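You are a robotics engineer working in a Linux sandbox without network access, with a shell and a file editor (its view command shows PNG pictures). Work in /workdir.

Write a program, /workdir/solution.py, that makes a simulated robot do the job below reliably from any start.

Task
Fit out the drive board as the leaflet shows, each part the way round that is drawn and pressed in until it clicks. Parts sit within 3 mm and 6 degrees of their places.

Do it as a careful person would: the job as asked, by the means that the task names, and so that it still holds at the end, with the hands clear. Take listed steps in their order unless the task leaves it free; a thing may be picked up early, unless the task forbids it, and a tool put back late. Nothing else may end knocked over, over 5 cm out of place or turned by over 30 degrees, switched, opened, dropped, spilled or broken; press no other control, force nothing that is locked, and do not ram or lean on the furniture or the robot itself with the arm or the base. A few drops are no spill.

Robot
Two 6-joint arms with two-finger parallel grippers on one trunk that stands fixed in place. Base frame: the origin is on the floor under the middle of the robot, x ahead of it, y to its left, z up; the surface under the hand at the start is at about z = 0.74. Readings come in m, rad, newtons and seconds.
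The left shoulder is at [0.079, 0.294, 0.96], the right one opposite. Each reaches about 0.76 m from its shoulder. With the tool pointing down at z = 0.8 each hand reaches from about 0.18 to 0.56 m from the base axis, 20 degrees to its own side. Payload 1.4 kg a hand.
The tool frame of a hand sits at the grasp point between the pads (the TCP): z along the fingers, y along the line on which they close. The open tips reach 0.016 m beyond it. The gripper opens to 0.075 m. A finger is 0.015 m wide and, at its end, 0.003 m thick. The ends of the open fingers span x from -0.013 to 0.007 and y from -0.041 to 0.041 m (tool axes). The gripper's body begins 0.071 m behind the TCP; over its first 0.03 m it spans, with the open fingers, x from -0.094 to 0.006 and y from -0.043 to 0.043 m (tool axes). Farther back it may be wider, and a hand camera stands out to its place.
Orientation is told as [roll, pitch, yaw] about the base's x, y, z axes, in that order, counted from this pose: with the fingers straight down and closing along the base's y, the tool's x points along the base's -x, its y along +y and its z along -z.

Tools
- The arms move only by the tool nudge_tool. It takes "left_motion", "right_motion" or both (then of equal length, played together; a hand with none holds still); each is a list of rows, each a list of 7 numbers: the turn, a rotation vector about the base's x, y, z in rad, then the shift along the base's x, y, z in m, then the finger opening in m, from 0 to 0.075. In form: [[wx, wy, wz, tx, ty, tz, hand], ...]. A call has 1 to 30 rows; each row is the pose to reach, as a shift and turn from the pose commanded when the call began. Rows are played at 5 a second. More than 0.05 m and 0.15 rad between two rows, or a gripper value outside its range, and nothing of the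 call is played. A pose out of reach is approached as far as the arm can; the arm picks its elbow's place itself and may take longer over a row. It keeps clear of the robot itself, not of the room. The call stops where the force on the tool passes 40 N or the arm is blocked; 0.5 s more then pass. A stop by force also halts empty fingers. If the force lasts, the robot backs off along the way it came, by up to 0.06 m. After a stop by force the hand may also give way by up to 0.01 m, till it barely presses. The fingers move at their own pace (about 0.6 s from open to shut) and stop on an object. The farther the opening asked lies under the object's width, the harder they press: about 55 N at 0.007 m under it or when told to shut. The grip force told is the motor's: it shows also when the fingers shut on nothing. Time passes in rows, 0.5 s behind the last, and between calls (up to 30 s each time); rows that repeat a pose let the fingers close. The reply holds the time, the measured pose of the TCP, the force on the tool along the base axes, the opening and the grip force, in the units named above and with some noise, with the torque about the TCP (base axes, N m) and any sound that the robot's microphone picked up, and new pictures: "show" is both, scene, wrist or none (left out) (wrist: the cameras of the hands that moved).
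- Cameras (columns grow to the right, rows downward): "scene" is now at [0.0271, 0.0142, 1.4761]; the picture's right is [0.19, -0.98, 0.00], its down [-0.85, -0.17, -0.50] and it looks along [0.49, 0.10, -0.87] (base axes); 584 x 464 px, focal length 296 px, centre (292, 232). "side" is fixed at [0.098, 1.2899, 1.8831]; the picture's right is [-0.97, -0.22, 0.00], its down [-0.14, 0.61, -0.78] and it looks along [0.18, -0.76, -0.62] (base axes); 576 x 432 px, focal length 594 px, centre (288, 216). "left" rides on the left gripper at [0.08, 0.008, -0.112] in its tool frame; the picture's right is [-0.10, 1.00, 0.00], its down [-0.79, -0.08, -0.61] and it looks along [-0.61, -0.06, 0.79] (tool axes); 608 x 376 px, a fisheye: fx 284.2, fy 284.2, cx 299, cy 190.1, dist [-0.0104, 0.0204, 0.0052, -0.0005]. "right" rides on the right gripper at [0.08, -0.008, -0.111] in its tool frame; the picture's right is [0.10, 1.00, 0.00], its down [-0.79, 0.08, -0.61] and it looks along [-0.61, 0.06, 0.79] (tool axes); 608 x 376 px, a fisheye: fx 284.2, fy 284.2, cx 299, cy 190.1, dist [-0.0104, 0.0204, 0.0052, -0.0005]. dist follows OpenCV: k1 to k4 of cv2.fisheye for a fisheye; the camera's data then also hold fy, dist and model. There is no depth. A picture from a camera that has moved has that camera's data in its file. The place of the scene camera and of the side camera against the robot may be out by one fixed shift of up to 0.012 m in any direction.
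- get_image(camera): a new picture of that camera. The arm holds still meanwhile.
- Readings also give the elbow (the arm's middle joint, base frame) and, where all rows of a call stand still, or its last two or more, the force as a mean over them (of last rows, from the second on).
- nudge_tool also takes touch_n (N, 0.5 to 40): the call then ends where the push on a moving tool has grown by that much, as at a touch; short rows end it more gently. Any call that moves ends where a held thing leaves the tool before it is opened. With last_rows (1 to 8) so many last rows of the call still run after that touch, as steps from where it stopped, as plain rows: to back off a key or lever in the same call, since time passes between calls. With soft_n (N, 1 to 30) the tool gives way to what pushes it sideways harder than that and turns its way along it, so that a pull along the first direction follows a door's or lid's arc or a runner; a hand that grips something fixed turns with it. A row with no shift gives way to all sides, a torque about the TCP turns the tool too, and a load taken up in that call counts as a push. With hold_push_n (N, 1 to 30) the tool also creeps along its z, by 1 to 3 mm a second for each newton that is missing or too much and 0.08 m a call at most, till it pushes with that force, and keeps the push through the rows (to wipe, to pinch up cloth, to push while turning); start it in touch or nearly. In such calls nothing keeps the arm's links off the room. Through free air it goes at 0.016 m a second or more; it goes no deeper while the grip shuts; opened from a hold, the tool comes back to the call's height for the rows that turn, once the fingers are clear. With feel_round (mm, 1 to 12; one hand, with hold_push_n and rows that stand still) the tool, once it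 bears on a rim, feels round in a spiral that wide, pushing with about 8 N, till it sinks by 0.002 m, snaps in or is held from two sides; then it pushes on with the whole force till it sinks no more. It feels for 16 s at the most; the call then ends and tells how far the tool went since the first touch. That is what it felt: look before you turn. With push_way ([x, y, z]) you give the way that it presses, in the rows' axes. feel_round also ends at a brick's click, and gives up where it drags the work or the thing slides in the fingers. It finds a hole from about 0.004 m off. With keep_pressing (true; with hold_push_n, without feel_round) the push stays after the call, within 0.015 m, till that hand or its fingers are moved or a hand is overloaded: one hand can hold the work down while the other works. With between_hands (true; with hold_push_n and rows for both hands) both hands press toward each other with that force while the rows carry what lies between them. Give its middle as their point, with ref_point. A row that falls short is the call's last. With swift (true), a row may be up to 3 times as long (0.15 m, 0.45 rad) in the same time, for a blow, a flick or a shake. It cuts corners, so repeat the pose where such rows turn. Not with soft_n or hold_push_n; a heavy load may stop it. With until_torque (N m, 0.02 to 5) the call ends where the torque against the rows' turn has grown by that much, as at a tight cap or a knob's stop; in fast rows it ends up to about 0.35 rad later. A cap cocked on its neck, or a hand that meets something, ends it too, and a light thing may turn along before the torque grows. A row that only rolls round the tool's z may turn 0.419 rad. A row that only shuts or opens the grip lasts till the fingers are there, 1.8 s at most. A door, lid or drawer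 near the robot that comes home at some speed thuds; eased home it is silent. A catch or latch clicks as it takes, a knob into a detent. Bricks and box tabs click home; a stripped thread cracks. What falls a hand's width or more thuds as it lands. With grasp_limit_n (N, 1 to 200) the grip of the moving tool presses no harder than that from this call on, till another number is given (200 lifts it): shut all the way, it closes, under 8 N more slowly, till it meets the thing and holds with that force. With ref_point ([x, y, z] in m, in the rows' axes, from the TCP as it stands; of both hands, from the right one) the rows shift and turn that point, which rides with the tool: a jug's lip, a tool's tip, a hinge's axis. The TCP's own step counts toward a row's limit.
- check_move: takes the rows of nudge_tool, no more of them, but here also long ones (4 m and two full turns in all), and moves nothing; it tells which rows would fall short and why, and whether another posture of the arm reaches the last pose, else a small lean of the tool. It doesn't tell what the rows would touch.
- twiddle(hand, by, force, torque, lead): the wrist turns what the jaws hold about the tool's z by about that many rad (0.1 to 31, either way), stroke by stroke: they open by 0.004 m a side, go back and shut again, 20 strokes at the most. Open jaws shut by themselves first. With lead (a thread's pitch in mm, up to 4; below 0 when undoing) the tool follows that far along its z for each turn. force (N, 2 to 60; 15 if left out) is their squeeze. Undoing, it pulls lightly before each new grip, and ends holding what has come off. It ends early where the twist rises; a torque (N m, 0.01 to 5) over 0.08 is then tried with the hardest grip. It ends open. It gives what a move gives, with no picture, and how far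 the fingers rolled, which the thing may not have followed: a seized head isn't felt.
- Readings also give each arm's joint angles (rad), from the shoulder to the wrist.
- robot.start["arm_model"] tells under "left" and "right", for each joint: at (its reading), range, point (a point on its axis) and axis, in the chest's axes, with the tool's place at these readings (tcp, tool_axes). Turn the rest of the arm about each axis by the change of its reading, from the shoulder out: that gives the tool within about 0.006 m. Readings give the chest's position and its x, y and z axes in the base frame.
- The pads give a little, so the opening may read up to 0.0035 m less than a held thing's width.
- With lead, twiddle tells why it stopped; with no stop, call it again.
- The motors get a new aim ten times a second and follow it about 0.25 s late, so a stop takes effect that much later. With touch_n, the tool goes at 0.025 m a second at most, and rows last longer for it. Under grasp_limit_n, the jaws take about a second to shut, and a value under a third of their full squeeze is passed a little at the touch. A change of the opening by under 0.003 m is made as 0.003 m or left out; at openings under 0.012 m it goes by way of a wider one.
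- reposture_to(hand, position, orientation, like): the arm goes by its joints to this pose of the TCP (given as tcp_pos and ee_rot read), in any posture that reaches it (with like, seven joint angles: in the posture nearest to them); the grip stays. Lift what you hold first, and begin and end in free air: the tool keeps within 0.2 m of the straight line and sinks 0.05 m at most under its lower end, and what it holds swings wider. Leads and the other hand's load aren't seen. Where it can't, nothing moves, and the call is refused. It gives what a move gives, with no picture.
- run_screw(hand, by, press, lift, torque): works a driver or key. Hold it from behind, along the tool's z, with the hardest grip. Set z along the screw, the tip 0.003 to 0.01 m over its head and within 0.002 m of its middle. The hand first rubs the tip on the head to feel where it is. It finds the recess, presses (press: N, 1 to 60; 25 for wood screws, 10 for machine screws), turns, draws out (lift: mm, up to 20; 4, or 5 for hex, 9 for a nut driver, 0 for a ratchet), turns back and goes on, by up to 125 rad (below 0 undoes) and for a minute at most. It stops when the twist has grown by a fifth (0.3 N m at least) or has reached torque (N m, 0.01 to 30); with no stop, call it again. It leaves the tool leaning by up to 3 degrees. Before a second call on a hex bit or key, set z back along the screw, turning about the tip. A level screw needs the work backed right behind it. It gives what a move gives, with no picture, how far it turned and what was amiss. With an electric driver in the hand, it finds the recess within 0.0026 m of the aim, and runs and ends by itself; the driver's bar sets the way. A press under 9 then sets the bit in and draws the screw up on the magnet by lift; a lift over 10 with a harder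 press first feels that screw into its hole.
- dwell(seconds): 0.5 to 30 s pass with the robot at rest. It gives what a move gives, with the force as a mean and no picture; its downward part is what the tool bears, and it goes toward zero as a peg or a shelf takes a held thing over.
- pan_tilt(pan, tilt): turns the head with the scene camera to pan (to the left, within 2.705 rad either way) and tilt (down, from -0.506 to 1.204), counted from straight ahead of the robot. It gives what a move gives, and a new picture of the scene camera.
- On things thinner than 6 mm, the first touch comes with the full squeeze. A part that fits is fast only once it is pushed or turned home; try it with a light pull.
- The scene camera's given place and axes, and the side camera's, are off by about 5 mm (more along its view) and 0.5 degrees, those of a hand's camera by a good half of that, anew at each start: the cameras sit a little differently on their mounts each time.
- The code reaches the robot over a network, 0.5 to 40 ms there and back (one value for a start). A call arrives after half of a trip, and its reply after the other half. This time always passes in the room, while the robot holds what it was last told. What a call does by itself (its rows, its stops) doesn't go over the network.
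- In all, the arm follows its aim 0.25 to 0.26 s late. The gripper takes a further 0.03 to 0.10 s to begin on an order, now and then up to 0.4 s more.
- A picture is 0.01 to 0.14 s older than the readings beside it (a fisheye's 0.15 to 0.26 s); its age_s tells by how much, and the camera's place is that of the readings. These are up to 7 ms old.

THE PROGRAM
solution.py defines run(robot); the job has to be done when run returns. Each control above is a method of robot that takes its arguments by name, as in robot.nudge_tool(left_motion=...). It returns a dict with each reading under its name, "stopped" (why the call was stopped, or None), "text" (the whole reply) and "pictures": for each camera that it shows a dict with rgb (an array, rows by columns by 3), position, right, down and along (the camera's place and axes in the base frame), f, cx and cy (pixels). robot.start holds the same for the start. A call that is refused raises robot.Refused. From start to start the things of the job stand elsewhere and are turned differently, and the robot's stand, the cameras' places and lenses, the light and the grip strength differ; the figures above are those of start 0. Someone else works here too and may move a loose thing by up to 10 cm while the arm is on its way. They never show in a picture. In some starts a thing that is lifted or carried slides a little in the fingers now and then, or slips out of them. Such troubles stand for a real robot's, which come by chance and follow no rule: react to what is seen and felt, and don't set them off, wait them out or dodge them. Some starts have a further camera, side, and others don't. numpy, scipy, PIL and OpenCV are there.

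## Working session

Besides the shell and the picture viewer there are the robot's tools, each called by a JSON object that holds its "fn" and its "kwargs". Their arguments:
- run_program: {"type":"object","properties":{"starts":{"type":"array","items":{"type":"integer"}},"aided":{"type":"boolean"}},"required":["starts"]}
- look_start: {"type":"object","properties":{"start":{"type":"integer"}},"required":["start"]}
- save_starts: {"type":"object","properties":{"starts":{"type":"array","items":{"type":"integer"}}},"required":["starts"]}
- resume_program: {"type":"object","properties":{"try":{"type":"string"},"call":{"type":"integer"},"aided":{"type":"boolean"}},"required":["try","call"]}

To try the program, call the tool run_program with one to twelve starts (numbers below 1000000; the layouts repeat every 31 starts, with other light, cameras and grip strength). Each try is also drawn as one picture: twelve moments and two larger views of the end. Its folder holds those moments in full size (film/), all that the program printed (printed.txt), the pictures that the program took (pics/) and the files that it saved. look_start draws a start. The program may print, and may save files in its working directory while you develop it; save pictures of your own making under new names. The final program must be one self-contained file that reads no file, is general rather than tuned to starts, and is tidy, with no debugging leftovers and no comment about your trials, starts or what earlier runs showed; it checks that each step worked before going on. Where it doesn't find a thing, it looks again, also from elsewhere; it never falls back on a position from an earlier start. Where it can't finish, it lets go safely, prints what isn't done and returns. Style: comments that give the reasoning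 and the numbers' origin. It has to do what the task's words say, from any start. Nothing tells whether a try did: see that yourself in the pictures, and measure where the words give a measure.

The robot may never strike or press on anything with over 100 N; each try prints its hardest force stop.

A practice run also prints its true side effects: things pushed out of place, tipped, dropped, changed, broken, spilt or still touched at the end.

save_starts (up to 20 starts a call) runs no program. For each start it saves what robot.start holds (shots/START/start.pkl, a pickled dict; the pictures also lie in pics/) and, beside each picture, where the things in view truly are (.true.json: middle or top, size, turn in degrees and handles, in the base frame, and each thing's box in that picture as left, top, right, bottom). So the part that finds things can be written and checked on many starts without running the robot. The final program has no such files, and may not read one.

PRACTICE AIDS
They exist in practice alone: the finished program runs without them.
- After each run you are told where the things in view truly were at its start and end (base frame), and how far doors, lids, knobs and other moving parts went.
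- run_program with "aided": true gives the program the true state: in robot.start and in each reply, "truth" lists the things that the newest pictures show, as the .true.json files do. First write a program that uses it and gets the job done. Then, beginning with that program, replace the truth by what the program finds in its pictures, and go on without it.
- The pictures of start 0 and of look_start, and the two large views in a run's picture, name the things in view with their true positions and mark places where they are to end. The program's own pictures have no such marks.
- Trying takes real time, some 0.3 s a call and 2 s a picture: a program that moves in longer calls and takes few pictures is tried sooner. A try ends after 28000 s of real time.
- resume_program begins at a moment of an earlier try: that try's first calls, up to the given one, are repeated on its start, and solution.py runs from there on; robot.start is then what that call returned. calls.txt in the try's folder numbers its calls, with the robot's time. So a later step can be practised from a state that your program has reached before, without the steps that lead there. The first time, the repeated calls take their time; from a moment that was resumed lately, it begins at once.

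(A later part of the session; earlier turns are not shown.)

```bash
cd /workdir && cat src/f_plan.py
```

```text
# ---------------------------------------------------------------- room for the hand


def surface_points(solids, spacing):
    """Points about that far apart (mm) on the edges and faces of convex solids."""
    points = []
    for s in solids:
        for a, b, c in s.points[ConvexHull(s.points).simplices]:
            n = int(max(np.linalg.norm(b - a), np.linalg.norm(c - a)) / (0.3 * spacing * MM)) + 1
            u, v = np.array([(i, j) for i in range(n + 1) for j in range(n + 1 - i)]).T[..., None] / n
            points.append(a + u * (b - a) + v * (c - a))
    points = np.vstack([s.points for s in solids] + points)
    corners = sum(len(s.points) for s in solids)
    spread = np.unique(np.round(points / (spacing * MM)), axis=0, return_index=True)[1]
    return points[np.union1d(np.arange(corners), spread)]


# The hand's outline as the other hand's camera shows it from the side, and as the robot's description gives it.
TIP_RINGS = [(16, 3, 7, -7), (4.5, 5, 7, -13), (-14, 8.5, 7, -33.5)]
ROOT_RINGS = [(-14, 8.5, 7, -33.5), (-32.5, 16, 7, -53.5), (-39.5, 19, 7, -63.5)], [(-40, 19, 7, -64), (-46, 23, 7, -94), (-62, 24, 7, -94)]
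FINGERS = {side: Shape([s for rings in (TIP_RINGS, *ROOT_RINGS) for s in finger_solids(side, rings)], 100) for side in (1, -1)}
PALM = Shape([box((-94, 7), 86, (-101, -62), "finger"), box((-72, -16), 56, (-190, -101), "finger"),
              box((-16, 70), 10, (-130, -118), "finger"), box((67, 95), 40, (-126, -98), "finger")], 100)
TIP, ROOT = surface_points(FINGERS[1].solids[:2], 6), surface_points(FINGERS[1].solids[2:], 16)
BODY = surface_points(PALM.solids, 18)


def whole_hand(T, opening):
    return [(FINGERS[side], T @ pose(p=EY * side * opening / 2)) for side in (1, -1)] + [(PALM, T)]


@functools.lru_cache(64)
def hand_points(opening):
    """Points on the finger tips, and on the rest of the hand, in the tool's frame."""
    def pair(points):
        points = points + EY * opening / 2
        return np.vstack([points, points * [1, -1, 1]])
    return pair(TIP), np.vstack([pair(ROOT), BODY])


class Relief:
    """The height of everything on the bench, on a 1 mm grid. What is above it can be reached from straight above."""

    CORNER, SIZE = np.array([-0.1, -0.9]), (1200, 1800)

    def __init__(self, scene):
        self.heights, self.grown = np.full(self.SIZE, BENCH, np.float32), {}
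        solids = [carry(T, s.points) for shape, T in scene for s in shape.solids]
        for points in sorted(solids, key=lambda p: p[:, 2].max()):
            outline = cv2.convexHull(np.int32(np.round((points[:, 1::-1] - self.CORNER[::-1]) / MM)))
            cv2.fillConvexPoly(self.heights, outline, float(points[:, 2].max()))

    def room(self, points, margin):
        """How high the lowest of the points (last but one axis) is over anything within the margin (mm) beside it."""
        cell = max(margin // 6, 1)
        if margin not in self.grown:
            coarse = cv2.dilate(self.heights, np.ones((cell, cell)), anchor=(0, 0))[::cell, ::cell]
            disc = cv2.getStructuringElement(cv2.MORPH_ELLIPSE, (2 * (margin // cell) + 1,) * 2)
            self.grown[margin] = cv2.dilate(coarse, disc)
        i, j = (np.clip(((points[..., k] - self.CORNER[k]) / MM + 0.5).astype(int), 0, self.SIZE[k] - 1) for k in (0, 1))
        return (points[..., 2] - self.grown[margin][i // cell, j // cell]).min(-1, initial=1)

    def free_spots(self, region, count):
        """Places on the bare bench within a region (rows of its corners) that are farthest from anything else."""
        inside = np.zeros(self.SIZE, np.uint8)
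        cv2.fillConvexPoly(inside, np.int32((region[:, 1::-1] - self.CORNER[::-1]) / MM), 1)
        room = cv2.distanceTransform(np.uint8(self.heights < BENCH + MM), cv2.DIST_L2, 5) * inside
        spots = []
        while len(spots) < count and room.max() > 30:
            i, j = np.unravel_index(room.argmax(), room.shape)
            spots.append(np.r_[self.CORNER + np.array([i, j]) * MM, BENCH])
            cv2.circle(room, (int(j), int(i)), 70, 0, -1)
        return spots


def arm_points(side, q):
    """Middles of balls, 50 mm in radius, that cover the forearm and the wrist's motors."""
    frames = link_frames(side, q)
    forearm = [frames[2, :3, 3] + f * (frames[3, :3, 3] - frames[2, :3, 3]) for f in (0.4, 0.6, 0.8, 1)]
    return np.array(forearm + [frames[4, :3, 3], carry(frames[4], (0.04, 0, 0))])


# ---------------------------------------------------------------- ways to hold a part


def box_clearance(solid, places, points):
    """For each place, how far some points about it stay from a box."""
    low, high = solid.points.min(0), solid.points.max(0)
    apart = np.abs(np.float32(places - (low + high) / 2).T[..., None] + np.float32(points).T[:, None])
    return (apart - np.float32(high - low)[:, None, None] / 2).max(0).min(1)


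def finger_section(z):
    """A finger's thickness and the x of its back (mm) at a height z (mm) of the tool's frame."""
    rings = np.array(TIP_RINGS + ROOT_RINGS[0][1:] + ROOT_RINGS[1])[::-1]
    return np.interp(z, rings[:, 0], rings[:, 1]), np.interp(z, rings[:, 0], rings[:, 3])


def hand_clearance(points, opening):
    """Roughly how far (m) the nearest of some points (last but one axis, in the tool's frame) is from the hand."""
    x, y, z = np.moveaxis(points / MM, -1, 0)
    thick, back = finger_section(z)
    out = np.abs(y) - opening / 2 / MM
    finger = np.maximum.reduce([x - 7, 0.75 * (back - x), -out, out - thick, z - 16])
    body = np.maximum.reduce([x - 7, -94 - x, np.abs(y) - 43, z + 62])
    camera = np.maximum.reduce([x - 95, -x, np.abs(y) - 25, z + 98])
    return np.minimum.reduce([finger, body, camera]).min(-1) * MM


class Holds:
    """The ways to hold one kind of part: tool poses in the part's frame, with the width and a cost for each.

    The jaws close on two faces of a block, and the tool may lean any way about that axis. For each lean the pads are
    laid as far over the faces as the bench, in each resting pose, the socket, or room for a second hand allow.
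    """

    def __init__(self, kind):
        depth = max(seat.depth for seat in SEATS if seat.kind is kind)
        floors = np.array([T[2] for T, _ in kind.rests])
        found = []
        for (block, axis, plugging), sign, lean in itertools.product(kind.grips, (1, -1), np.arange(-180, 180, 6) * DEG):
            low, high = block.points.min(0), block.points.max(0)
            closing, face = np.eye(3)[axis], np.delete(np.eye(3), axis, 0)
            way = np.array([np.sin(lean), -np.cos(lean)]) @ face
            R = np.c_[np.cross(sign * closing, way), sign * closing, way]
            middle, width, size = (low + high) / 2, (high - low)[axis], face @ (high - low)

            def grid(reach, step):
                spans = [np.arange(-(r // step), r // step + 0.5) * step for r in reach]
                return middle + np.stack(np.meshgrid(*spans), -1).reshape(-1, 2) @ face

            places, samples = grid(size / 2 + 8 * MM, 1.5 * MM) - 9 * MM * way, grid(size / 2 - 0.3 * MM, 2.3 * MM)
            x, _, z = np.moveaxis(np.float32(samples @ R / MM) - np.float32(places @ R / MM)[:, None], -1, 0)
            covered = (z < 16) & (z > -6) & (x < 7) & (x > np.minimum(-7 - 0.52 * (16 - z), 1.1 * z - 18))
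            area = covered.sum(1) * 2.3 ** 2
            places, covered, area = places[area > 30], covered[area > 30], area[area > 30]
            pads = covered @ samples / covered.sum(1)[:, None]
            # A push goes straight through pads that lie over the block's middle; beside it, it would turn the part.
            cost = 60 / np.minimum(area, 200) + 0.04 * np.abs((pads - middle) @ face[0]) / MM + (plugging is None)
            tips, rest = (points @ R.T for points in hand_points(width + 2 * MM))
            for solid in kind.shape.solids:
                if np.abs(solid.points[:, axis] - middle[axis]).max() > width / 2 + 0.1 * MM:
                    cost += np.array([np.inf, 0.5, 0])[np.digitize(box_clearance(solid, places, tips), (1.5 * MM, 4 * MM))]
            room = np.minimum((tips @ floors[:, :3].T).min(0), (rest @ floors[:, :3].T).min(0) - 3 * MM)
            room = places @ floors[:, :3].T + floors[:, 3] + room
            lowest = places[:, 2] + tips[:, 2].min()
            wishes = [[column] for column in room.T]
            if plugging is not None:
                wishes += [[column, lowest - depth - MM] for column in room.T] + [[lowest - depth - MM]]
                wishes += [[column, low[2] + 9 * MM - pads[:, 2]] for column in room.T] + [[lowest - high[2] + 15 * MM]]
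            chosen = set()
            for wish, need in itertools.product(wishes, (1.5 * MM, 4.5 * MM)):
                fitting = np.where(np.min(wish, 0) > need, cost, np.inf)
                if len(fitting) and fitting.min() < np.inf:
                    chosen.add(fitting.argmin())
            # A leaning hand bends under the push and sees the socket at a flat angle.
            seating = np.inf if plugging is None or way[2] > -0.62 else plugging + 8 * (1 + way[2])
            found += [(pose(R, places[k]), width, cost[k], seating, room[k] > MM) for k in chosen]
        self.T, self.width, self.cost, self.seating, self.clears_bench = (np.array(column) for column in zip(*found))
        self.takers = np.flatnonzero((self.seating < 1.7) & (self.cost < 0.8))

    def passing_costs(self, giver, width):
        """The cost of taking the part with each of the takers' holds, while another hand holds it like this."""
        relative = inverse(giver) @ self.T[self.takers]
        clearance = np.full(len(self.takers), np.inf)
        for taken in np.unique(self.width[self.takers]):
            which = np.flatnonzero(self.width[self.takers] == taken)
            for own, other in ((width, taken + PASSING_PLAY), (width, taken), (width + PASSING_PLAY, taken)):
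                for points in hand_points(other)[:1 + (other > taken)]:
                    which = which[clearance[which] > 2 * MM]
                    clearance[which] = np.minimum(clearance[which], hand_clearance(carry_all(relative[which], points), own))
        return np.where(clearance > 2 * MM, PASSING + 2 * np.exp(-np.abs(clearance) / (2.5 * MM)), np.inf)

    def passing(self):
        costs = np.full((len(self.T), len(self.takers)), np.inf)
        for k in np.flatnonzero(self.clears_bench.any(1) & (self.seating > 1.7) & (self.cost < 1)):
            costs[k] = self.passing_costs(self.T[k], self.width[k])
        return costs


@functools.cache
def holds_of(kind):
    """All fuses have one shape."""
    return holds_of(BLUE) if kind in (GREEN, YELLOW) else Holds(kind)


# ---------------------------------------------------------------- choosing arm, hold and regrasps

HOVER = 0.04  # the hand comes straight down, and goes straight up, over this height
STANDOFF = pose(p=-0.07 * EZ)  # from here a hand comes up to the other one, and to here it draws back
PASSING_PLAY = 0.011  # by this much the jaws stand open while a part goes from hand to hand
# The cost of setting a part down once, and of passing it to the other hand, against 1 for a tight or stretched grasp.
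REGRASP, PASSING = 2.5, 1.8


def pose_costs(arm, relief, tools, widths):
    """The cost of each tool pose: 0 at ease, more near a joint's stop or other things, infinite where it can't be."""
    ease = np.minimum(arm.ease(tools), arm.ease(pose(p=0.6 * HOVER * EZ) @ tools))
    cost = np.where(ease > 0.02, 1.5 * np.exp(-np.maximum(ease, 0) / 0.1), np.inf)
    widths = np.broadcast_to(widths, len(tools))
    for width in np.unique(widths):
        for play, tip_margin, margin, height, price in ((7, 2, 6, 3.5 * MM, np.inf), (14, 4, 14, 8 * MM, 0.7)):
            which = np.flatnonzero((widths == width) & (cost < np.inf))
            tips, rest = (carry_all(tools[which], points) for points in hand_points(width + play * MM))
            cost[which[(relief.room(tips, tip_margin) < MM) | (relief.room(rest, margin) < height)]] += price
    return cost


class Pick:
    """A way to take a part: the hold's number, the tool's pose in the part's frame and the width that the jaws span."""

    def __init__(self, cost, arm, number, hold, span):
        self.cost, self.arm, self.number, self.hold, self.span = cost, arm, number, hold, span


class Plan:
    """The cheapest ways to bring a part to its seat: straight, through the other hand, or by way of the bench.

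    A part that lies on its side is taken from above and passed to the other hand, which takes it by its head.
    Costs are tables by arm and hold.
    """

    def __init__(self, arms, kind, seat_pose, relief, spots, dislike):
        self.arms, self.kind, self.relief, self.holds = arms, kind, relief, holds_of(kind)
        self.goals = [seat_pose @ pose(turn(EZ * a)) for a in (0, np.pi)[:1 + kind.either_way]]
        self.spots, self.dislike, self.cost = spots, dislike, self.holds.cost + dislike
        seating = [self.seat_costs(arm, self.holds.T, self.holds.width).min(0) for arm in arms]
        self.seated = np.array(seating) + self.holds.seating + self.cost

    def seat_costs(self, arm, holds, widths):
        return np.array([pose_costs(arm, self.relief, goal @ holds, widths) for goal in self.goals])

    def passed(self):
        return (self.holds.passing + self.seated[::-1, None, self.holds.takers]).min(2, initial=np.inf) + self.cost

    def staging(self):
        """Resting poses on free spots, the cost of going on from each, and that of going there with each hold."""
        stages, costs = [np.zeros((0, 4, 4))], [np.zeros((0, *self.cost.shape))]
        for number, (rest, tip) in enumerate(self.kind.rests):
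            usable = np.flatnonzero(self.holds.clears_bench[:, number])
            if tip < 20 * DEG or not len(usable) or not self.spots:
                continue
            rest = shifted(rest, -carry(rest, self.kind.middle) * [1, 1, 0])
            lying = np.array([pose(turn(EZ * a), spot) @ rest for spot in self.spots for a in np.arange(0, 360, 30) * DEG])
            tools, widths = (lying[:, None] @ self.holds.T[usable]).reshape(-1, 4, 4), np.tile(self.holds.width[usable], len(lying))
            cost = np.full((len(lying), *self.cost.shape), np.inf)
            for k, arm in enumerate(self.arms):
                cost[:, k, usable] = pose_costs(arm, self.relief, tools, widths).reshape(len(lying), -1) + 0.1 / tip
            stages.append(lying)
            costs.append(cost)
        costs, staged = np.concatenate(costs), np.inf
        for _ in range(3):
            onward = (costs + np.minimum(np.minimum(self.seated, self.passed), staged)).min((1, 2), initial=30) + REGRASP
            staged = (costs + onward[:, None, None]).min(0, initial=np.inf) + self.cost
        return np.concatenate(stages), onward, staged

    def pick(self, T, aside):
        """The best way to take the part at pose T; with aside, only to put it down again."""
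        holds = self.holds
        here = np.array([pose_costs(arm, self.relief, T @ holds.T, holds.width) for arm in self.arms])
        total = here + (np.inf if aside else self.seated)
        if here.min() < np.inf and not aside and total.min() > PASSING + 1:
            total = np.minimum(total, here + self.passed)
        if here.min() < np.inf and total.min() > REGRASP + self.seated.min() + 1.5:
            total = np.minimum(total, here + self.staging[2])
        k, number = np.unravel_index(total.argmin(), total.shape)
        best = Pick(total.min(), self.arms[k], number, holds.T[number], holds.width[number])
        if best.cost > REGRASP + self.seated.min() + 5 and self.kind is not CARD:
            return min([best] + [self.askew(T, a * DEG) for a in (12, -12, 24, -24, 36, -36)], key=lambda pick: pick.cost)
        return best

    def askew(self, T, angle):
        """Where the hand can't get square to a part, it takes it askew, which is good enough to move it on the bench."""
        tools = turned(T, EZ * angle, carry(T, self.kind.middle)) @ self.holds.T
        points = carry(T, surface_points(self.kind.shape.solids, 5))
        lowest = carry_all(tools, TIP * [1, 0, 1])[..., 2].min(1)
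        across = np.abs(np.einsum("hpa,ha->hp", points - tools[:, None, :3, 3], tools[:, :3, 1]))
        spans = np.ceil(np.where(points[:, 2] > lowest[:, None] - MM, across, 0).max(1) / (1.5 * MM)) * 3 * MM
        total = np.array([pose_costs(arm, self.relief, tools, spans) for arm in self.arms]) + self.staging[2]
        total[:, (spans > WIDEST - 0.01) | (np.abs(tools[:, 2, 1]) > 0.2)] = np.inf
        k, number = np.unravel_index(total.argmin(), total.shape)
        return Pick(total.min() + 1.5 + 4 * abs(angle), self.arms[k], number, inverse(T) @ tools[number], spans[number])

    def seat_pose(self, arm):
        """The cost of plugging in the part as the arm truly holds it, and the part's pose when it is home."""
        costs = self.seat_costs(arm, arm.hold[None], arm.width)[:, 0] + self.holds.seating[arm.meant]
        return costs.min() + self.dislike[self.arms.index(arm), arm.meant], self.goals[costs.argmin()]

    def takers(self, arm):
        """Holds with which the other hand could take the part and plug it in, each with its cost, the best first."""
        costs = self.holds.passing_costs(arm.hold, arm.width) + self.seated[self.arms.index(arm.other), self.holds.takers]
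        return [(costs[k], self.holds.takers[k]) for k in np.argsort(costs)[:8] if costs[k] < np.inf]

    def stage_pose(self, arm):
        """The cost of going on by way of the bench, and where to set the part down."""
        stages, onward, _ = self.staging
        # If the part sits so that the fingers would touch down first, it is let go from a little higher.
        for drop in (0, 0.003, 0.007):
            costs = pose_costs(arm, self.relief, pose(p=EZ * (drop + MM)) @ stages @ arm.hold, arm.width) + onward
            if costs.min(initial=np.inf) < 30:
                return costs.min() + drop / 0.005, shifted(stages[costs.argmin()], EZ * drop)
        # With no resting pose for this hold, it is let go just over the bench from an upright hand and topples.
        points = np.vstack([carry(inverse(arm.hold), self.kind.shape.corners), *hand_points(arm.width)])
        axes = attitudes(range(-90, 91, 30), (0,))
        tools = poses(axes[:, None], np.reshape(self.spots, (-1, 3)) + EZ * (points[:, 2].max() + 2.5 * MM))
        costs = pose_costs(arm, self.relief, tools, arm.width) + 3 * REGRASP
        return (costs.min(), tools[costs.argmin()] @ inverse(arm.hold)) if len(costs) else (np.inf, None)


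def meeting_pose(giver, hold, relief):
    """Where to hold a part so that the other hand can take it with that hold: low, at ease, the arms well apart."""
    turns = Rotation.random(4000, random_state=0).as_matrix()
    turns = turns[((turns @ giver.hold[:3, 2])[:, 2] < 0) & ((turns @ hold[:3, 2])[:, 2] < 0)]
    places = np.array(list(itertools.product((0.3, 0.36, 0.42), (-0.07, 0, 0.07), BENCH + np.array([0.11, 0.15, 0.2]))))
    meetings = poses(turns[:, None], places - (turns @ giver.load.kind.middle)[:, None])
    hands = [(giver, giver.hold), (giver.other, hold)]
    cost = 6 * meetings[:, 2, 3] + 3 * meetings[:, 0, 3]
    for arm, H in hands:
        ease = np.minimum(arm.ease(meetings @ H), arm.ease(meetings @ H @ STANDOFF))
        cost += np.where(ease > 0.1, 3 * np.exp(-np.maximum(ease, 0) / 0.25), np.inf) + arm.side * (meetings @ H)[:, 1, 2]
    hand = np.vstack(hand_points(0.045))
    for k in np.argsort(cost)[:300]:
        T = meetings[k]
        if cost[k] < np.inf and all(is_free(relief, arm, T @ H @ back, hand) for arm, H in hands for back in (np.eye(4), STANDOFF)):
            if cdist(*(arm_points(arm.side, joints_for(arm.side, T @ H)) for arm, H in hands)).min() > 0.16:
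                return T
    return None


# ---------------------------------------------------------------- sliding a part that no grasp can reach

# Shut fingers reach 0.1 m farther than a grasp, since they may lean far over with the camera rolled to the side.
STROKING = attitudes(range(-45, 46, 15), range(20, 66, 5), (0, 45, -45, 70, -70, 90, -90, 110, -110))
GRASPING = attitudes((-20, 0, 20), range(0, 46, 9))
STROKE_CELL = 0.008


def lowest_tips(axes):
    """For each attitude, the point of the shut finger tips (in the tool's frame) that touches down first."""
    corners = np.array([(x, y, 16) for x in (7, -7) for y in (3, -3)]) * MM
    weight = np.exp(-(corners @ axes[:, 2].T).T / (0.3 * MM))
    return weight @ corners / weight.sum(1, keepdims=True)


def stroke_costs(arm, relief, axes, points):
    """The cost of resting the shut tips on each point (columns) in each attitude (rows). The elbow may be nearly straight."""
    tools = poses(axes[:, None], points - np.einsum("nab,nb->na", axes, lowest_tips(axes))[:, None])
    ease = arm.ease(tools) + 0.15
    cost, which = np.full(len(tools), np.inf), np.flatnonzero(ease > 0)
    tips, rest = (carry_all(tools[which], points[::2]) for points in hand_points(0))
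    room = np.minimum(relief.room(tips, 2), relief.room(rest, 6) - 3 * MM)
    cost[which] = np.where(room > MM, 2 * np.exp(-ease[which] / 0.15) + np.exp(-np.abs(room) / (3 * MM)), np.inf)
    return cost.reshape(len(axes), -1)


def plan_stroke(arms, thing, relief):
    """A straight slide under the finger tips, toward the nearest place where a hand can grasp: arm, attitude, way."""
    points = carry(thing.T, thing.kind.shape.corners)
    start = np.r_[carry(thing.T, thing.kind.weight_centre)[:2], points[:, 2].max()]
    steps = np.arange(-30, 31) * STROKE_CELL
    cells = start + np.stack(np.broadcast_arrays(steps[:, None], steps[None], 0), -1)
    floor = cells * [1, 1, 0] + EZ * (BENCH + MM)
    # The part may rub along the board where it has to, but the way leads through the open where there is room.
    rubbing, narrow = (relief.room(floor[..., None, :], margin) < 0 for margin in (16, 26))
    rubbing[29:32, 29:32] = False
    open_cells = np.argwhere(~rubbing & (cells[..., 0] > 0.25))
    distance, reached = np.full(rubbing.shape, np.inf), np.zeros(rubbing.shape, bool)
    for arm in arms:
        towards = outward(arm.side, start)
        axes, at = towards @ GRASPING, cells[tuple(open_cells.T)]
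        height = BENCH + max(2.5 * MM, start[2] - BENCH - 0.018)
        tips = np.einsum("nab,nb->na", axes, lowest_tips(axes))
        tools = poses(axes[:, None], at * [1, 1, 0] + EZ * height - tips[:, None] * EZ - axes[:, None, :, 2] * [0.013, 0.013, 0])
        graspable = pose_costs(arm, relief, tools, round(2 * thing.kind.radius, 3)).reshape(len(axes), -1).min(0) < 1.4
        distance[tuple(open_cells[graspable].T)] = 0
        reached[tuple(open_cells.T)] |= np.linalg.norm((at - shoulder(arm.side))[:, :2], axis=1) < 0.735
    # Where it lies no grasp was found, whatever this rough test says.
    distance[np.linalg.norm(cells - start, axis=-1) < 0.025] = np.inf
    toll = np.where(reached, 1 + narrow, np.inf)
    for _ in range(90):
        distance = np.minimum(distance, toll + minimum_filter(distance, footprint=[[0, 1, 0], [1, 1, 1], [0, 1, 0]]))
        distance = np.minimum(distance, 1.41 * toll + minimum_filter(distance, 3))
    best = (np.inf, None, None, None)
    for arm in arms:
        axes = outward(arm.side, start) @ STROKING
        at_start = stroke_costs(arm, relief, axes, start[None])[:, 0]
        order = np.argsort(at_start)[:60]
        axes = axes[order[at_start[order] < np.inf]]
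        for angle in np.arange(0, 360, 15) * DEG if len(axes) else ():
            way = np.arange(19)[:, None] * [np.cos(angle), np.sin(angle), 0]
            index = tuple(np.round(30 + way[:, :2]).astype(int).T)
            left = distance[index] + 0.4 * np.cumsum(toll[index])
            way = start + STROKE_CELL * way[:(np.cumsum(left == np.inf) == 0).sum()]
            if len(way) > 3 and left[3:len(way)].min() < min(left[0], best[0]):
                total = np.maximum.accumulate(stroke_costs(arm, relief, axes, way), 1)[:, 3:] * 2 + left[3:len(way)]
                k, end = np.unravel_index(total.argmin(), total.shape)
                if total.min() < best[0] and left[end + 3] < left[0]:
                    best = total.min(), arm, axes[k], way[:end + 4]
    return best[1:]
```

```bash
cd /workdir && cat src/g_bench.py src/h_travel.py src/i_job.py
```

```text
# ---------------------------------------------------------------- what is where

# The robot's own mounting slab and the feet of its arms, in the base frame.
ROBOT = Shape([box((-70, 175), 930, (740, 880), "grey", edges=False)]
              + [box((0, 125), about(y, 120), (880, 1050), "grey", edges=False) for y in (-300, 300)])
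# The work area about the board, in its frame. Beside it stand the tools of other jobs, up to 0.1 m tall.
AREA = np.array([(-0.245, -0.43, 0), (0.26, -0.43, 0), (0.26, 0.37, 0), (-0.245, 0.37, 0)])
NEIGHBOURS = Shape([box((-140, 400), ys, (-28, 72), "grey", edges=False) for ys in ((-800, -455), (425, 800))])
MAT = Shape([box((-240, 150), (-440, 280), (-29, -28), "mat", edges=False)])
BENCH_TOP = Shape([box((-255, 230), (-440, 390), (-29, -28), "mat", edges=False)])
CONVINCING = 0.0
LEAFLET_SLOPE = np.tan(60 * DEG)


class Thing:
    def __init__(self, kind, T):
        self.kind, self.T, self.seat = kind, T, None
        self.sure = True  # False once a picture has shown that it isn't here any more

    @property
    def middle(self):
        return carry(self.T, self.kind.middle)


def bench_grid(xs, ys):
    return np.stack(np.broadcast_arrays(xs[:, None], ys[None], BENCH), -1)


class Bench:
    """The robot's knowledge of the work place. All poses are in one frame, which is tied to the board once found."""

    def __init__(self):
        self.board, self.things, self.leaflets = None, [], Shape([box(1, 1, 1, "white")])

    def scene(self, *without):
        return [(BOARD, self.board)] + [(t.kind.shape, t.T) for t in self.things if t not in without]

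    def relief(self, *without):
        fixed = [(ROBOT, np.eye(4))]
        if self.board is not None:
            fixed += [(NEIGHBOURS, self.board), (self.leaflets, np.eye(4))] + self.scene(*without)
        return Relief(fixed)

    def find_board(self, view):
        """The board's place to about 0.02 m, from the head's camera. Most of the bench ahead is mat."""
        ahead = bench_grid(np.arange(0.3, 0.65, 0.01), np.arange(-0.4, 0.3, 0.01)).reshape(-1, 3)
        view.rgb = view.raw * np.float32(PALETTE[MAT_FACE] / usual_colour(view.sample(view.project(ahead), view.raw)))
        T = pose(p=(0.5, 0, BENCH + BOARD_HEIGHT))
        for reach, turns in ((0.25, [0]), (0.04, range(-9, 10, 3))):
            patch = Patch(view, T[:3, 3], 0.17, reach, size=45)
            mean, _, T = max((patch.slide(BOARD, twisted(T, np.r_[EZ * a * DEG, 0, 0, 0])) for a in turns),
                             key=lambda match: match[1])
        self.board = T
        return mean

    def balance(self, view):
        """Scale the picture's colours so that the mat, and the board where it fills the view, look as usual."""
        height, width = view.raw.shape[:2]
        uv = np.stack(np.meshgrid(np.arange(5, width, 9), np.arange(5, height, 9)), -1).reshape(-1, 2)
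        uv = uv[view.shows(uv, 25)]
        faces = faces_of(cast(view.with_hand(self.scene() + [(MAT, self.board)]), view.T[:3, 3], view.rays(uv)))
        colours = view.raw[uv[:, 1], uv[:, 0]]
        on_mat, on_board = faces == MAT_FACE, faces == PCB_FACE
        if on_mat.sum() > 40:
            gain = PALETTE[MAT_FACE] / usual_colour(colours[on_mat])
        elif on_board.sum() > 40:
            gain = view.gain * PALETTE[PCB_FACE, 1] / np.median(colours[on_board, 1] * view.gain[1])
        else:
            gain = view.gain
        if view.reliable_gain:
            # From picture to picture only the exposure changes, and by less than a third.
            gain = view.gain * np.clip(np.mean(gain / view.gain), 0.75, 1.33)
        view.rgb = view.raw * np.float32(gain)
        return gain

    def aim_at_board(self, view):
        """Turn a camera whose direction is some degrees off till the board is where the picture shows it."""
        for reach in (0.07, 0.015):
            patch = Patch(view, self.board[:3, 3], 0.17, reach, size=50)
            sight = unit(self.board[:3, 3] - view.T[:3, 3])
            rolls = [turn(sight * a * reach / 0.07 * DEG) for a in range(-8, 9, 2)]
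            found = [(patch.best(BOARD, pose(R @ self.board[:3, :3], self.board[:3, 3])), R) for R in rolls]
            (_, _, pixel), roll = max(found, key=lambda pair: pair[0][1])
            view.T = pose(roll.T @ turn(np.cross(view.rays(pixel)[0], sight)) @ view.T[:3, :3], view.T[:3, 3])

    def locate_camera(self, arm, view, others=(), reaches=(4, 2)):
        """Fit the board in a hand's picture. That gives the camera's true pose, which the arm learns from."""
        tool = view.T @ inverse(arm.mount)
        lever = np.eye(6)
        lever[3:, :3] = np.cross(self.board[:3, 3] - tool[:3, 3], np.eye(3))
        doubt = 4 * lever @ arm.errors.doubt(view.reading) @ lever.T
        loose = [(t.kind.shape, t.T) for t in self.things] + list(others)
        fit = fit_edges([view], BOARD, self.board, np.linalg.inv(doubt), loose, reaches)
        if fit.share > 0.2 and fit.share * fit.count > 40:
            view.T = self.board @ inverse(fit.T) @ view.T
            covariance = np.linalg.inv(lever.T @ fit.information @ lever + stiffness(30, 100))
            arm.errors.learn(view.reading, view.T @ inverse(arm.mount), covariance)
            arm.local = twist_between(arm.errors.true(view.reading), view.T @ inverse(arm.mount))
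            return fit
        return None

    def spots(self, view, kind, *without):
        """Points on the bench or the board where a picture shows a kind's colour unexplained, with their strength."""
        height, width = view.raw.shape[:2]
        uv = np.stack(np.meshgrid(np.arange(0, width, 2), np.arange(0, height, 2)), -1)
        scene = self.scene(*without)
        key = (id(view.T), len(scene))
        if view.backdrop[0] != key:
            rays = view.rays(uv)
            hits = cast(view.with_hand([(BENCH_TOP, self.board)] + scene), view.T[:3, 3], rays)
            view.backdrop = key, rays, hits
        _, rays, hits = view.backdrop
        tones, faces = tone(view.rgb[::2, ::2]), faces_of(hits).reshape(uv.shape[:2])
        usable = view.shows(uv) & ((hits[1] >= 0) & (hits[1] <= len(scene))).reshape(uv.shape[:2])
        face = 2 * MATERIALS.index(kind.colour)
        own = np.maximum(likeness(tones, face), likeness(tones, face + 1))
        other = np.maximum.reduce([likeness(tones, f) for f in (MAT_FACE, MAT_SHADE, np.maximum(faces, 0))])
        blur = 0.007 * view.f[0] / 2 / max(1.2 * (view.T[2, 3] - BENCH), 0.15)
        strength = cv2.GaussianBlur(np.float32(usable * own / (own + 3 * other + 0.2)), (0, 0), blur)
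        peaks = (strength == cv2.dilate(strength, np.ones((7, 7)))) & (strength > 0.08) & usable
        return [(strength.flat[k], view.T[:3, 3] + rays[k] * (hits[0][k] + 0.008 / min(rays[k, 2], -0.3)))
                for k in np.flatnonzero(peaks)]

    def visible_share(self, view, point, radius, others):
        ring = point + radius * np.array([(0, 0, 0.3), (1, 0, 0), (-1, 0, 0), (0, 1, 0), (0, -1, 0)])
        to = ring - view.T[:3, 3]
        depth = cast(view.with_hand(others), view.T[:3, 3], unit(to))[0]
        return (view.shows(view.project(ring), 5) & (depth > np.linalg.norm(to, axis=1) - radius)).mean()

    def best_views(self, views, point, radius, others, count):
        worth = [self.visible_share(v, point, radius, others) ** 3 / np.linalg.norm(v.T[:3, 3] - point) for v in views]
        return [views[k] for k in np.argsort(worth)[::-1][:count] if worth[k] > 0.3 * max(worth)]

    def examine(self, kind, point, views, *without, reach=0.02):
        """The likeliest pose of a thing of that kind near a point, and how well it explains the pictures (0 to 1)."""
        others = self.scene(*without)
        views = self.best_views(views, point + 0.005 * EZ, 0.6 * min(kind.radius, 0.04), others, 3)
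        if not views:
            return 0, None
        floor = BENCH + (BOARD_HEIGHT if self.over_board(point) else 0) + kind.raised
        guesses = []
        for rest, tip in kind.distinct_rests:
            middle = carry(rest, kind.middle)
            patch = Patch(views[0], np.r_[point[:2], floor + middle[2]], kind.radius, reach, others)
            for heading in np.arange(0, 360, 15) * DEG:
                T = pose(turn(EZ * heading), np.r_[point[:2], floor]) @ shifted(rest, -middle * [1, 1, 0])
                guesses.append(patch.slide(kind.shape, T)[1:])
        guesses.sort(key=lambda guess: -guess[0])
        found = []
        for _, T in guesses[:6]:
            T = fit_part(views, kind, T, stiffness((0.5, 0.5, 8), (4, 4, 0.7)), others, (6, 3)).T
            found.append((agreement(views, kind, T, others), T))
        return max(found, key=lambda pair: pair[0])

    def over_board(self, point):
        return (np.abs(carry(inverse(self.board), point)[:2]) < (0.092, 0.125)).all()

    def search(self, kind, views, count, *without):
        """Up to that many things of a kind that the pictures show and that are not known yet, the clearest first."""
        spots = sorted((spot for view in views for spot in self.spots(view, kind, *without)), key=lambda spot: -spot[0])
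        known = [t for t in self.things if t not in without and t.kind.colour == kind.colour]
        tried, found = [], []
        for _, point in spots:
            near = [np.linalg.norm((point - t.middle)[:2]) < 0.8 * t.kind.radius for t in known + [t for _, t in found]]
            if any(near) or any(np.linalg.norm((point - p)[:2]) < 0.018 for p in tried):
                continue
            tried.append(point)
            score, T = self.examine(kind, point, views, *without, reach=max(0.02, 0.9 * kind.radius))
            if score > CONVINCING:
                found.append((score, Thing(kind, T)))
                found.sort(key=lambda pair: -pair[0])
                found = [(a, t) for k, (a, t) in enumerate(found)
                         if all(np.linalg.norm(t.middle - u.middle) > 0.8 * kind.radius for u in known + [u for _, u in found[:k]])]
            if len(tried) >= count + 3:
                break
        found.sort(key=lambda pair: -pair[0])
        return found


def fit_part(views, kind, T, prior, others, reaches):
    """fit_edges with the prior taken about the part's middle and not about its origin."""
    lever = np.eye(6)
    lever[3:, :3] = np.cross(T[:3, :3] @ kind.middle, np.eye(3))
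    return fit_edges(views, kind.shape, T, lever.T @ prior @ lever, others, reaches)


def agreement(views, kind, T, others):
    """How well a pose explains the pictures, by its colours and by its edges."""
    colours, edges = [], []
    for view in views:
        colours.append(Patch(view, carry(T, kind.middle), kind.radius, MM, others).best(kind.shape, T)[0])
        found = Edges(view, kind.shape, T, others, 2)
        edges.append(found.match(T, 1.0)[1][~found.crease])
    return 0.2 * np.mean(colours) + np.hstack(edges).sum() / max(len(np.hstack(edges)), 20)


# ---------------------------------------------------------------- getting about


def raised(arm, T, height):
    """The pose lifted to at least that height, and drawn toward the shoulder as far as the reach demands."""
    if T[2, 3] >= height:
        return T
    T = shifted(T, EZ * (height - T[2, 3]))
    for _ in range(15):
        if arm.ease(T) > 0:
            return T
        T = shifted(T, 0.01 * unit((shoulder(arm.side) - T[:3, 3]) * [1, 1, 0]))
    return None


def swing_between(side, A, B):
    """Readings from A to B with all joints turning evenly, in steps that a row may take."""
    a, b = joints_for(side, A), joints_for(side, B)
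    fine = [link_frames(side, a + f * (b - a))[6] for f in np.linspace(0, 1, 80)]
    way = [A]
    for T, ahead in zip(fine[1:], fine[2:]):
        distance, angle = gap(way[-1], ahead)
        if distance > 0.04 or angle > 0.13:
            way.append(T)
    return way[1:] + [B]


def is_free(relief, arm, T, hand):
    balls = arm_points(arm.side, joints_for(arm.side, T))
    return relief.room(carry(T, hand), 14) > 0.012 and relief.room(balls[balls[:, 0] > 0.2], 45) > 0.045


def keeps_apart(arm, T, hand):
    """Whether the arm at a pose stays clear of the other arm as that stands."""
    other = arm.other.T
    balls = [arm_points(a.side, joints_for(a.side, P)) for a, P in ((arm, T), (arm.other, other))]
    return (cdist(*balls).min() > 0.12 and cdist(carry(T, hand), balls[1]).min() > 0.065
            and hand_clearance(carry(inverse(other) @ T, hand), arm.other.opening) > 0.015)


def travel(arm, T, relief, jaws=None):
    """Up, across and down to a pose, at the least height that clears everything."""
    hand = [*hand_points(arm.opening), *hand_points(jaws or arm.opening)]
    if arm.load:
        hand.append(carry(inverse(arm.hold), surface_points(arm.load.kind.shape.solids, 10)))
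    hand, here = np.vstack(hand), arm.T
    arm.local = np.zeros(6)
    for height in BENCH + np.array([0.05, 0.08, 0.11, 0.14, 0.18, 0.23, 0.3]):
        A, B = raised(arm, here, height), raised(arm, T, height)
        if A is None or B is None:
            continue
        start, end = arm.reading if A is here else arm.reading_for(A), arm.reading_for(B)
        across = swing_between(arm.side, start, end)
        if all(is_free(relief, arm, P, hand) and keeps_apart(arm, P, hand) for P in [A, *map(arm.errors.true, across)]):
            up = [] if A is here else between(arm.reading, start)
            down = [] if B is T else between(end, arm.reading_for(T), 0.03)
            arm.follow(up + across + down, jaws)
            return
    raise Trouble(f"there is no free way for the {arm.name} arm")


def viewpoints(arm, point, distance, relief, heading, lean=0.0):
    """Free tool poses that show a point from that distance, just clear of the finger tips; the most wanted first."""
    sight = distance * np.array([0, -np.sin(12 * DEG), np.cos(12 * DEG)])
    hand, found = np.vstack(hand_points(WIDEST)), []
    for h, a in itertools.product(np.arange(-120, 121, 15) * DEG, np.arange(-20, 41, 10) * DEG):
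        R = aimed(h, a)
        T = pose(R, point - R @ carry(arm.mount, sight))
        if arm.ease(T) > 0.15 and is_free(relief, arm, shifted(T, -0.01 * EZ), hand):
            found.append((abs(h - heading) + 2.5 * abs(a - lean), T))
    return [T for _, T in sorted(found, key=lambda pair: pair[0])]


def parking(side):
    return pose(aimed(0.6 * side, 0), (0.27, 0.46 * side, 1.0))


# ---------------------------------------------------------------- the job

WANTED = {TRAY: 1, HOLDER: 1, CARD: 1, RED: 3, PURPLE: 3, BLUE: 1, GREEN: 1, YELLOW: 1, JUMPER: 1, RELAY: 2}
# Where parts may be set down: between the board and the bench's front edge, in the board's frame.
STAGE = np.array([(-0.215, -0.3, 0), (0, -0.3, 0), (0, 0.27, 0), (-0.215, 0.27, 0)])
# The first looks of the left hand: the point in the board's frame, the distance, and the tool's heading and lean.
FIRST_LOOKS = [((-0.16, 0.22), 0.3, 20, 0), ((0.07, 0.17), 0.3, -15, 0), ((-0.13, 0.03), 0.3, 0, 0), ((-0.02, 0.06), 0.27, -85, 10)]


class Job:
    def __init__(self, robot):
        self.robot, self.bench = robot, Bench()
        self.arms = [Arm(robot, name) for name in SIDES]
        self.arms[0].other, self.arms[1].other = self.arms[::-1]

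    def park(self, arm):
        if gap(arm.T, parking(arm.side))[0] > 0.04:
            travel(arm, parking(arm.side), self.bench.relief())

    def survey(self):
        bench = self.bench
        for arm in self.arms:
            self.park(arm)
        bench.find_board(View(self.robot.pan_tilt(pan=0.0, tilt=1.0)["pictures"]["scene"]))
        relief, all_views = bench.relief(), []
        for arm in self.arms:
            views = []
            for (x, y), distance, heading, lean in FIRST_LOOKS:
                point = carry(bench.board, (x, arm.side * y, -BOARD_HEIGHT))
                travel(arm, viewpoints(arm, point, distance, relief, arm.side * heading * DEG, lean * DEG)[0], relief)
                views.append(arm.picture())
                bench.balance(views[-1])
            self.park(arm)
            arm.fit_mount(views)
            for k in (2, 3, 1, 0):
                arm.local = np.zeros(6)
                arm.place(views[k])
                bench.balance(views[k])
                if not arm.errors.sights:
                    bench.aim_at_board(views[k])
                bench.locate_camera(arm, views[k], reaches=(10, 6, 3, 2))
                gain = bench.balance(views[k])
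                arm.gain = gain if arm.gain is None else arm.gain
            arm.local = np.zeros(6)
            all_views += views
        for kind, count in WANTED.items():
            found = bench.search(kind, all_views, count)
            bench.things += [thing for _, thing in found[:count]]
            if kind is CARD:
                bench.things.append(Thing(STAND, found[0][1].T @ pose(p=-8 * MM * EZ)))

    def look(self, arm):
        """A picture from a hand. The board in it tells where the hand truly is, the part how it sits in the jaws."""
        view, other = arm.picture(), arm.other
        view.hand += [(shape, inverse(view.T) @ T) for shape, T in seen_hand(other.T, other.opening)]
        bare = list(view.hand)
        view.hand += [(a.load.kind.shape, inverse(view.T) @ a.load_pose) for a in self.arms if a.load]
        self.bench.balance(view)
        view.placed = self.bench.locate_camera(arm, view, reaches=(8, 4, 2)) is not None
        view.hand = bare
        if arm.load:
            self.find_load(arm, view)
        return view

    def find_load(self, arm, view):
        """Between the pads a part can only slide, and turn about the line on which they close."""
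        if arm.opening < arm.width - 4 * MM:
            raise Trouble(f"the {arm.load.kind.name} has slipped out of the {arm.name} hand")
        kind, others = arm.load.kind, self.bench.scene()
        prior = stiffness((0.7, 4, 0.7), (2.5, 0.4, 2.5), arm.T)
        fit = fit_part([view], kind, arm.load_pose, prior, others, (8, 4, 2))
        arm.hold = inverse(fit.T) @ arm.T
        return fit

    def refit(self, arm, thing):
        """Fit a thing that is at rest in a new picture. Without the board in view, it gives the hand's height."""
        view, others = self.look(arm), self.bench.scene(thing)
        prior = stiffness((0.6, 0.6, 5), (4, 4, 0.8 if view.placed else 3))
        fit = fit_part([view], thing.kind, thing.T, prior, others, (8, 4, 2))
        score = agreement([view], thing.kind, fit.T, others)
        if score < CONVINCING:
            thing.sure = False
            raise Trouble(f"the {thing.kind.name} isn't where it was")
        rise = 0 if view.placed else (carry(fit.T, thing.kind.middle) - thing.middle)[2]
        arm.local[5] -= rise
        thing.T = shifted(fit.T, -rise * EZ)
        return score

    def pick(self, arm, thing, hold, width):
        relief = self.bench.relief(thing)
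        plays = [play for play in (0.014, 0.01) if relief.room(carry(thing.T @ hold, hand_points(width + play)[0]), 3) > MM]
        travel(arm, shifted(thing.T @ hold, HOVER * EZ), self.bench.relief(), jaws=width + max(plays, default=0.007))
        planned = thing.T
        self.refit(arm, thing)
        if gap(planned @ hold, thing.T @ hold) > (0.008, 0):
            raise Trouble(f"the {thing.kind.name} lies otherwise than it seemed")
        arm.go(shifted(thing.T @ hold, 0.012 * EZ), step=0.015)
        self.refit(arm, thing)
        arm.go(thing.T @ hold, step=0.008, within=0.001)
        self.grasp(arm, thing, thing.T, hold, width)
        self.bench.things.remove(thing)
        arm.go(shifted(arm.T, 0.036 * EZ), step=0.01)
        self.look(arm)

    def grasp(self, arm, thing, T, hold, width):
        """Shut the jaws on a part at pose T. They centre it, and the pads give by up to 3.5 mm."""
        opened = arm.jaws
        arm.wait(3, jaws=0)
        if not -4 * MM < arm.opening - width < 1.5 * MM:
            arm.wait(3, jaws=max(opened, arm.opening + 0.006))
            raise Trouble(f"the {arm.name} hand didn't get the {thing.kind.name} as meant")
        H = inverse(T) @ arm.T
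        closing = hold[:3, 1]
        R = turn(np.cross(H[:3, 1], closing)) @ H[:3, :3]
        arm.load, arm.width = thing, width
        arm.hold = pose(R, H[:3, 3] + closing * ((hold - H)[:3, 3] @ closing))

    def let_go(self, arm):
        thing = arm.load
        thing.T = arm.load_pose
        arm.wait(2, jaws=arm.opening + 0.008)
        arm.load = None
        self.bench.things.append(thing)
        arm.go(shifted(arm.T, HOVER * EZ), step=0.012)
        return thing

    def set_down(self, arm, T):
        travel(arm, shifted(T, 0.02 * EZ) @ arm.hold, self.bench.relief())
        self.look(arm)
        arm.go(T @ arm.hold, step=0.008, within=0.001)
        self.refit(arm, self.let_go(arm))

    def hand_over(self, giver, hold, width, meeting):
        """The other hand comes up along its fingers, guided by its own camera, and shuts before this one opens."""
        taker, thing, relief = giver.other, giver.load, self.bench.relief()
        travel(giver, meeting @ giver.hold, relief)
        self.look(giver)
        travel(taker, giver.load_pose @ hold @ STANDOFF, relief, jaws=width + PASSING_PLAY)
        for back, within in ((0.028, 0.01), (0, 0.001), (0, 0.001)):
            view = self.look(taker)
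            prior = stiffness(1.2, 2 if view.placed else 4)
            seen = fit_part([view], thing.kind, giver.load_pose, prior, self.bench.scene(), (10, 6, 3, 2)).T
            target = seen @ hold @ pose(p=-back * EZ)
            if gap(taker.T, target)[0] > 1.2 * MM:
                taker.go(target, step=0.012, within=within)
        self.grasp(taker, thing, seen, hold, width)
        giver.wait(3, jaws=giver.width + PASSING_PLAY)
        giver.load = None
        giver.go(giver.T @ STANDOFF, step=0.015)
        self.park(giver)
        self.look(taker)

    def line_up(self, arm, goal, heights):
        """Bring the held part to a pose from above, in steps, with a look after each. Tells how far off it is."""
        for height in heights + (0, 0, 0):
            arm.go(shifted(goal, height * EZ) @ arm.hold, step=0.01, within=0.0006 if height < 0.004 else 0.01)
            self.look(arm)
            miss = twist_between(arm.load_pose, goal)
            if height == 0 and np.linalg.norm(miss[3:5]) < 0.6 * MM and np.linalg.norm(miss[:3]) < 1.5 * DEG:
                break

    def plug(self, arm, seat, goal):
        kind = arm.load.kind
        travel(arm, shifted(goal, EZ * (seat.depth + 0.025)) @ arm.hold, self.bench.relief())
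        self.look(arm)
        for attempt in range(3):
            self.line_up(arm, shifted(goal, EZ * (seat.depth + 2.5 * MM)), (0.006,))
            arm.play(between(arm.aim, twisted(arm.aim, twist_between(arm.load_pose, shifted(goal, 5 * MM * EZ)) * [0, 0, 0, 0, 0, 1]), 0.004))
            if arm.press(goal @ arm.hold, inverse(arm.hold)[:3, 3]):
                self.look(arm)
                thing = self.let_go(arm)
                thing.T, thing.seat = goal, seat
                self.refit(arm, thing)
                return
            arm.go(shifted(arm.T, EZ * (seat.depth + 0.008)), step=0.008)
            self.look(arm)
        raise Trouble(f"the {kind.name} didn't click in")

    def fit(self, seat):
        bench = self.bench
        thing = [t for t in bench.things if t.kind is seat.kind and t.seat is None][0]
        for attempt in range(4):
            relief = bench.relief(thing)
            plan = Plan(self.arms, seat.kind, bench.board @ seat.T, relief, relief.free_spots(carry(bench.board, STAGE), 4))
            cost, arm, number = plan.pick(thing.T)
            if cost == np.inf:
                raise Trouble("out of reach")
            self.park(arm.other)
            self.pick(arm, thing, plan.holds.T[number], plan.holds.width[number])
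            while arm.load:
                cost, goal = plan.seat_pose(arm, number)
                takers = plan.takers(arm, number) if cost > PASSING + 0.5 else []
                stage_cost, stage = plan.stage_pose(arm, number) if min([cost] + [c for c, _ in takers]) > REGRASP + 2 else (np.inf, None)
                for taker_cost, taker in takers:
                    if taker_cost < min(cost, stage_cost) and (meeting := meeting_pose(arm, plan.holds.T[taker], relief)) is not None:
                        self.hand_over(arm, plan.holds.T[taker], plan.holds.width[taker], meeting)
                        arm, number = arm.other, taker
                        break
                else:
                    if cost <= stage_cost:
                        return self.plug(arm, seat, goal)
                    self.set_down(arm, stage)
```

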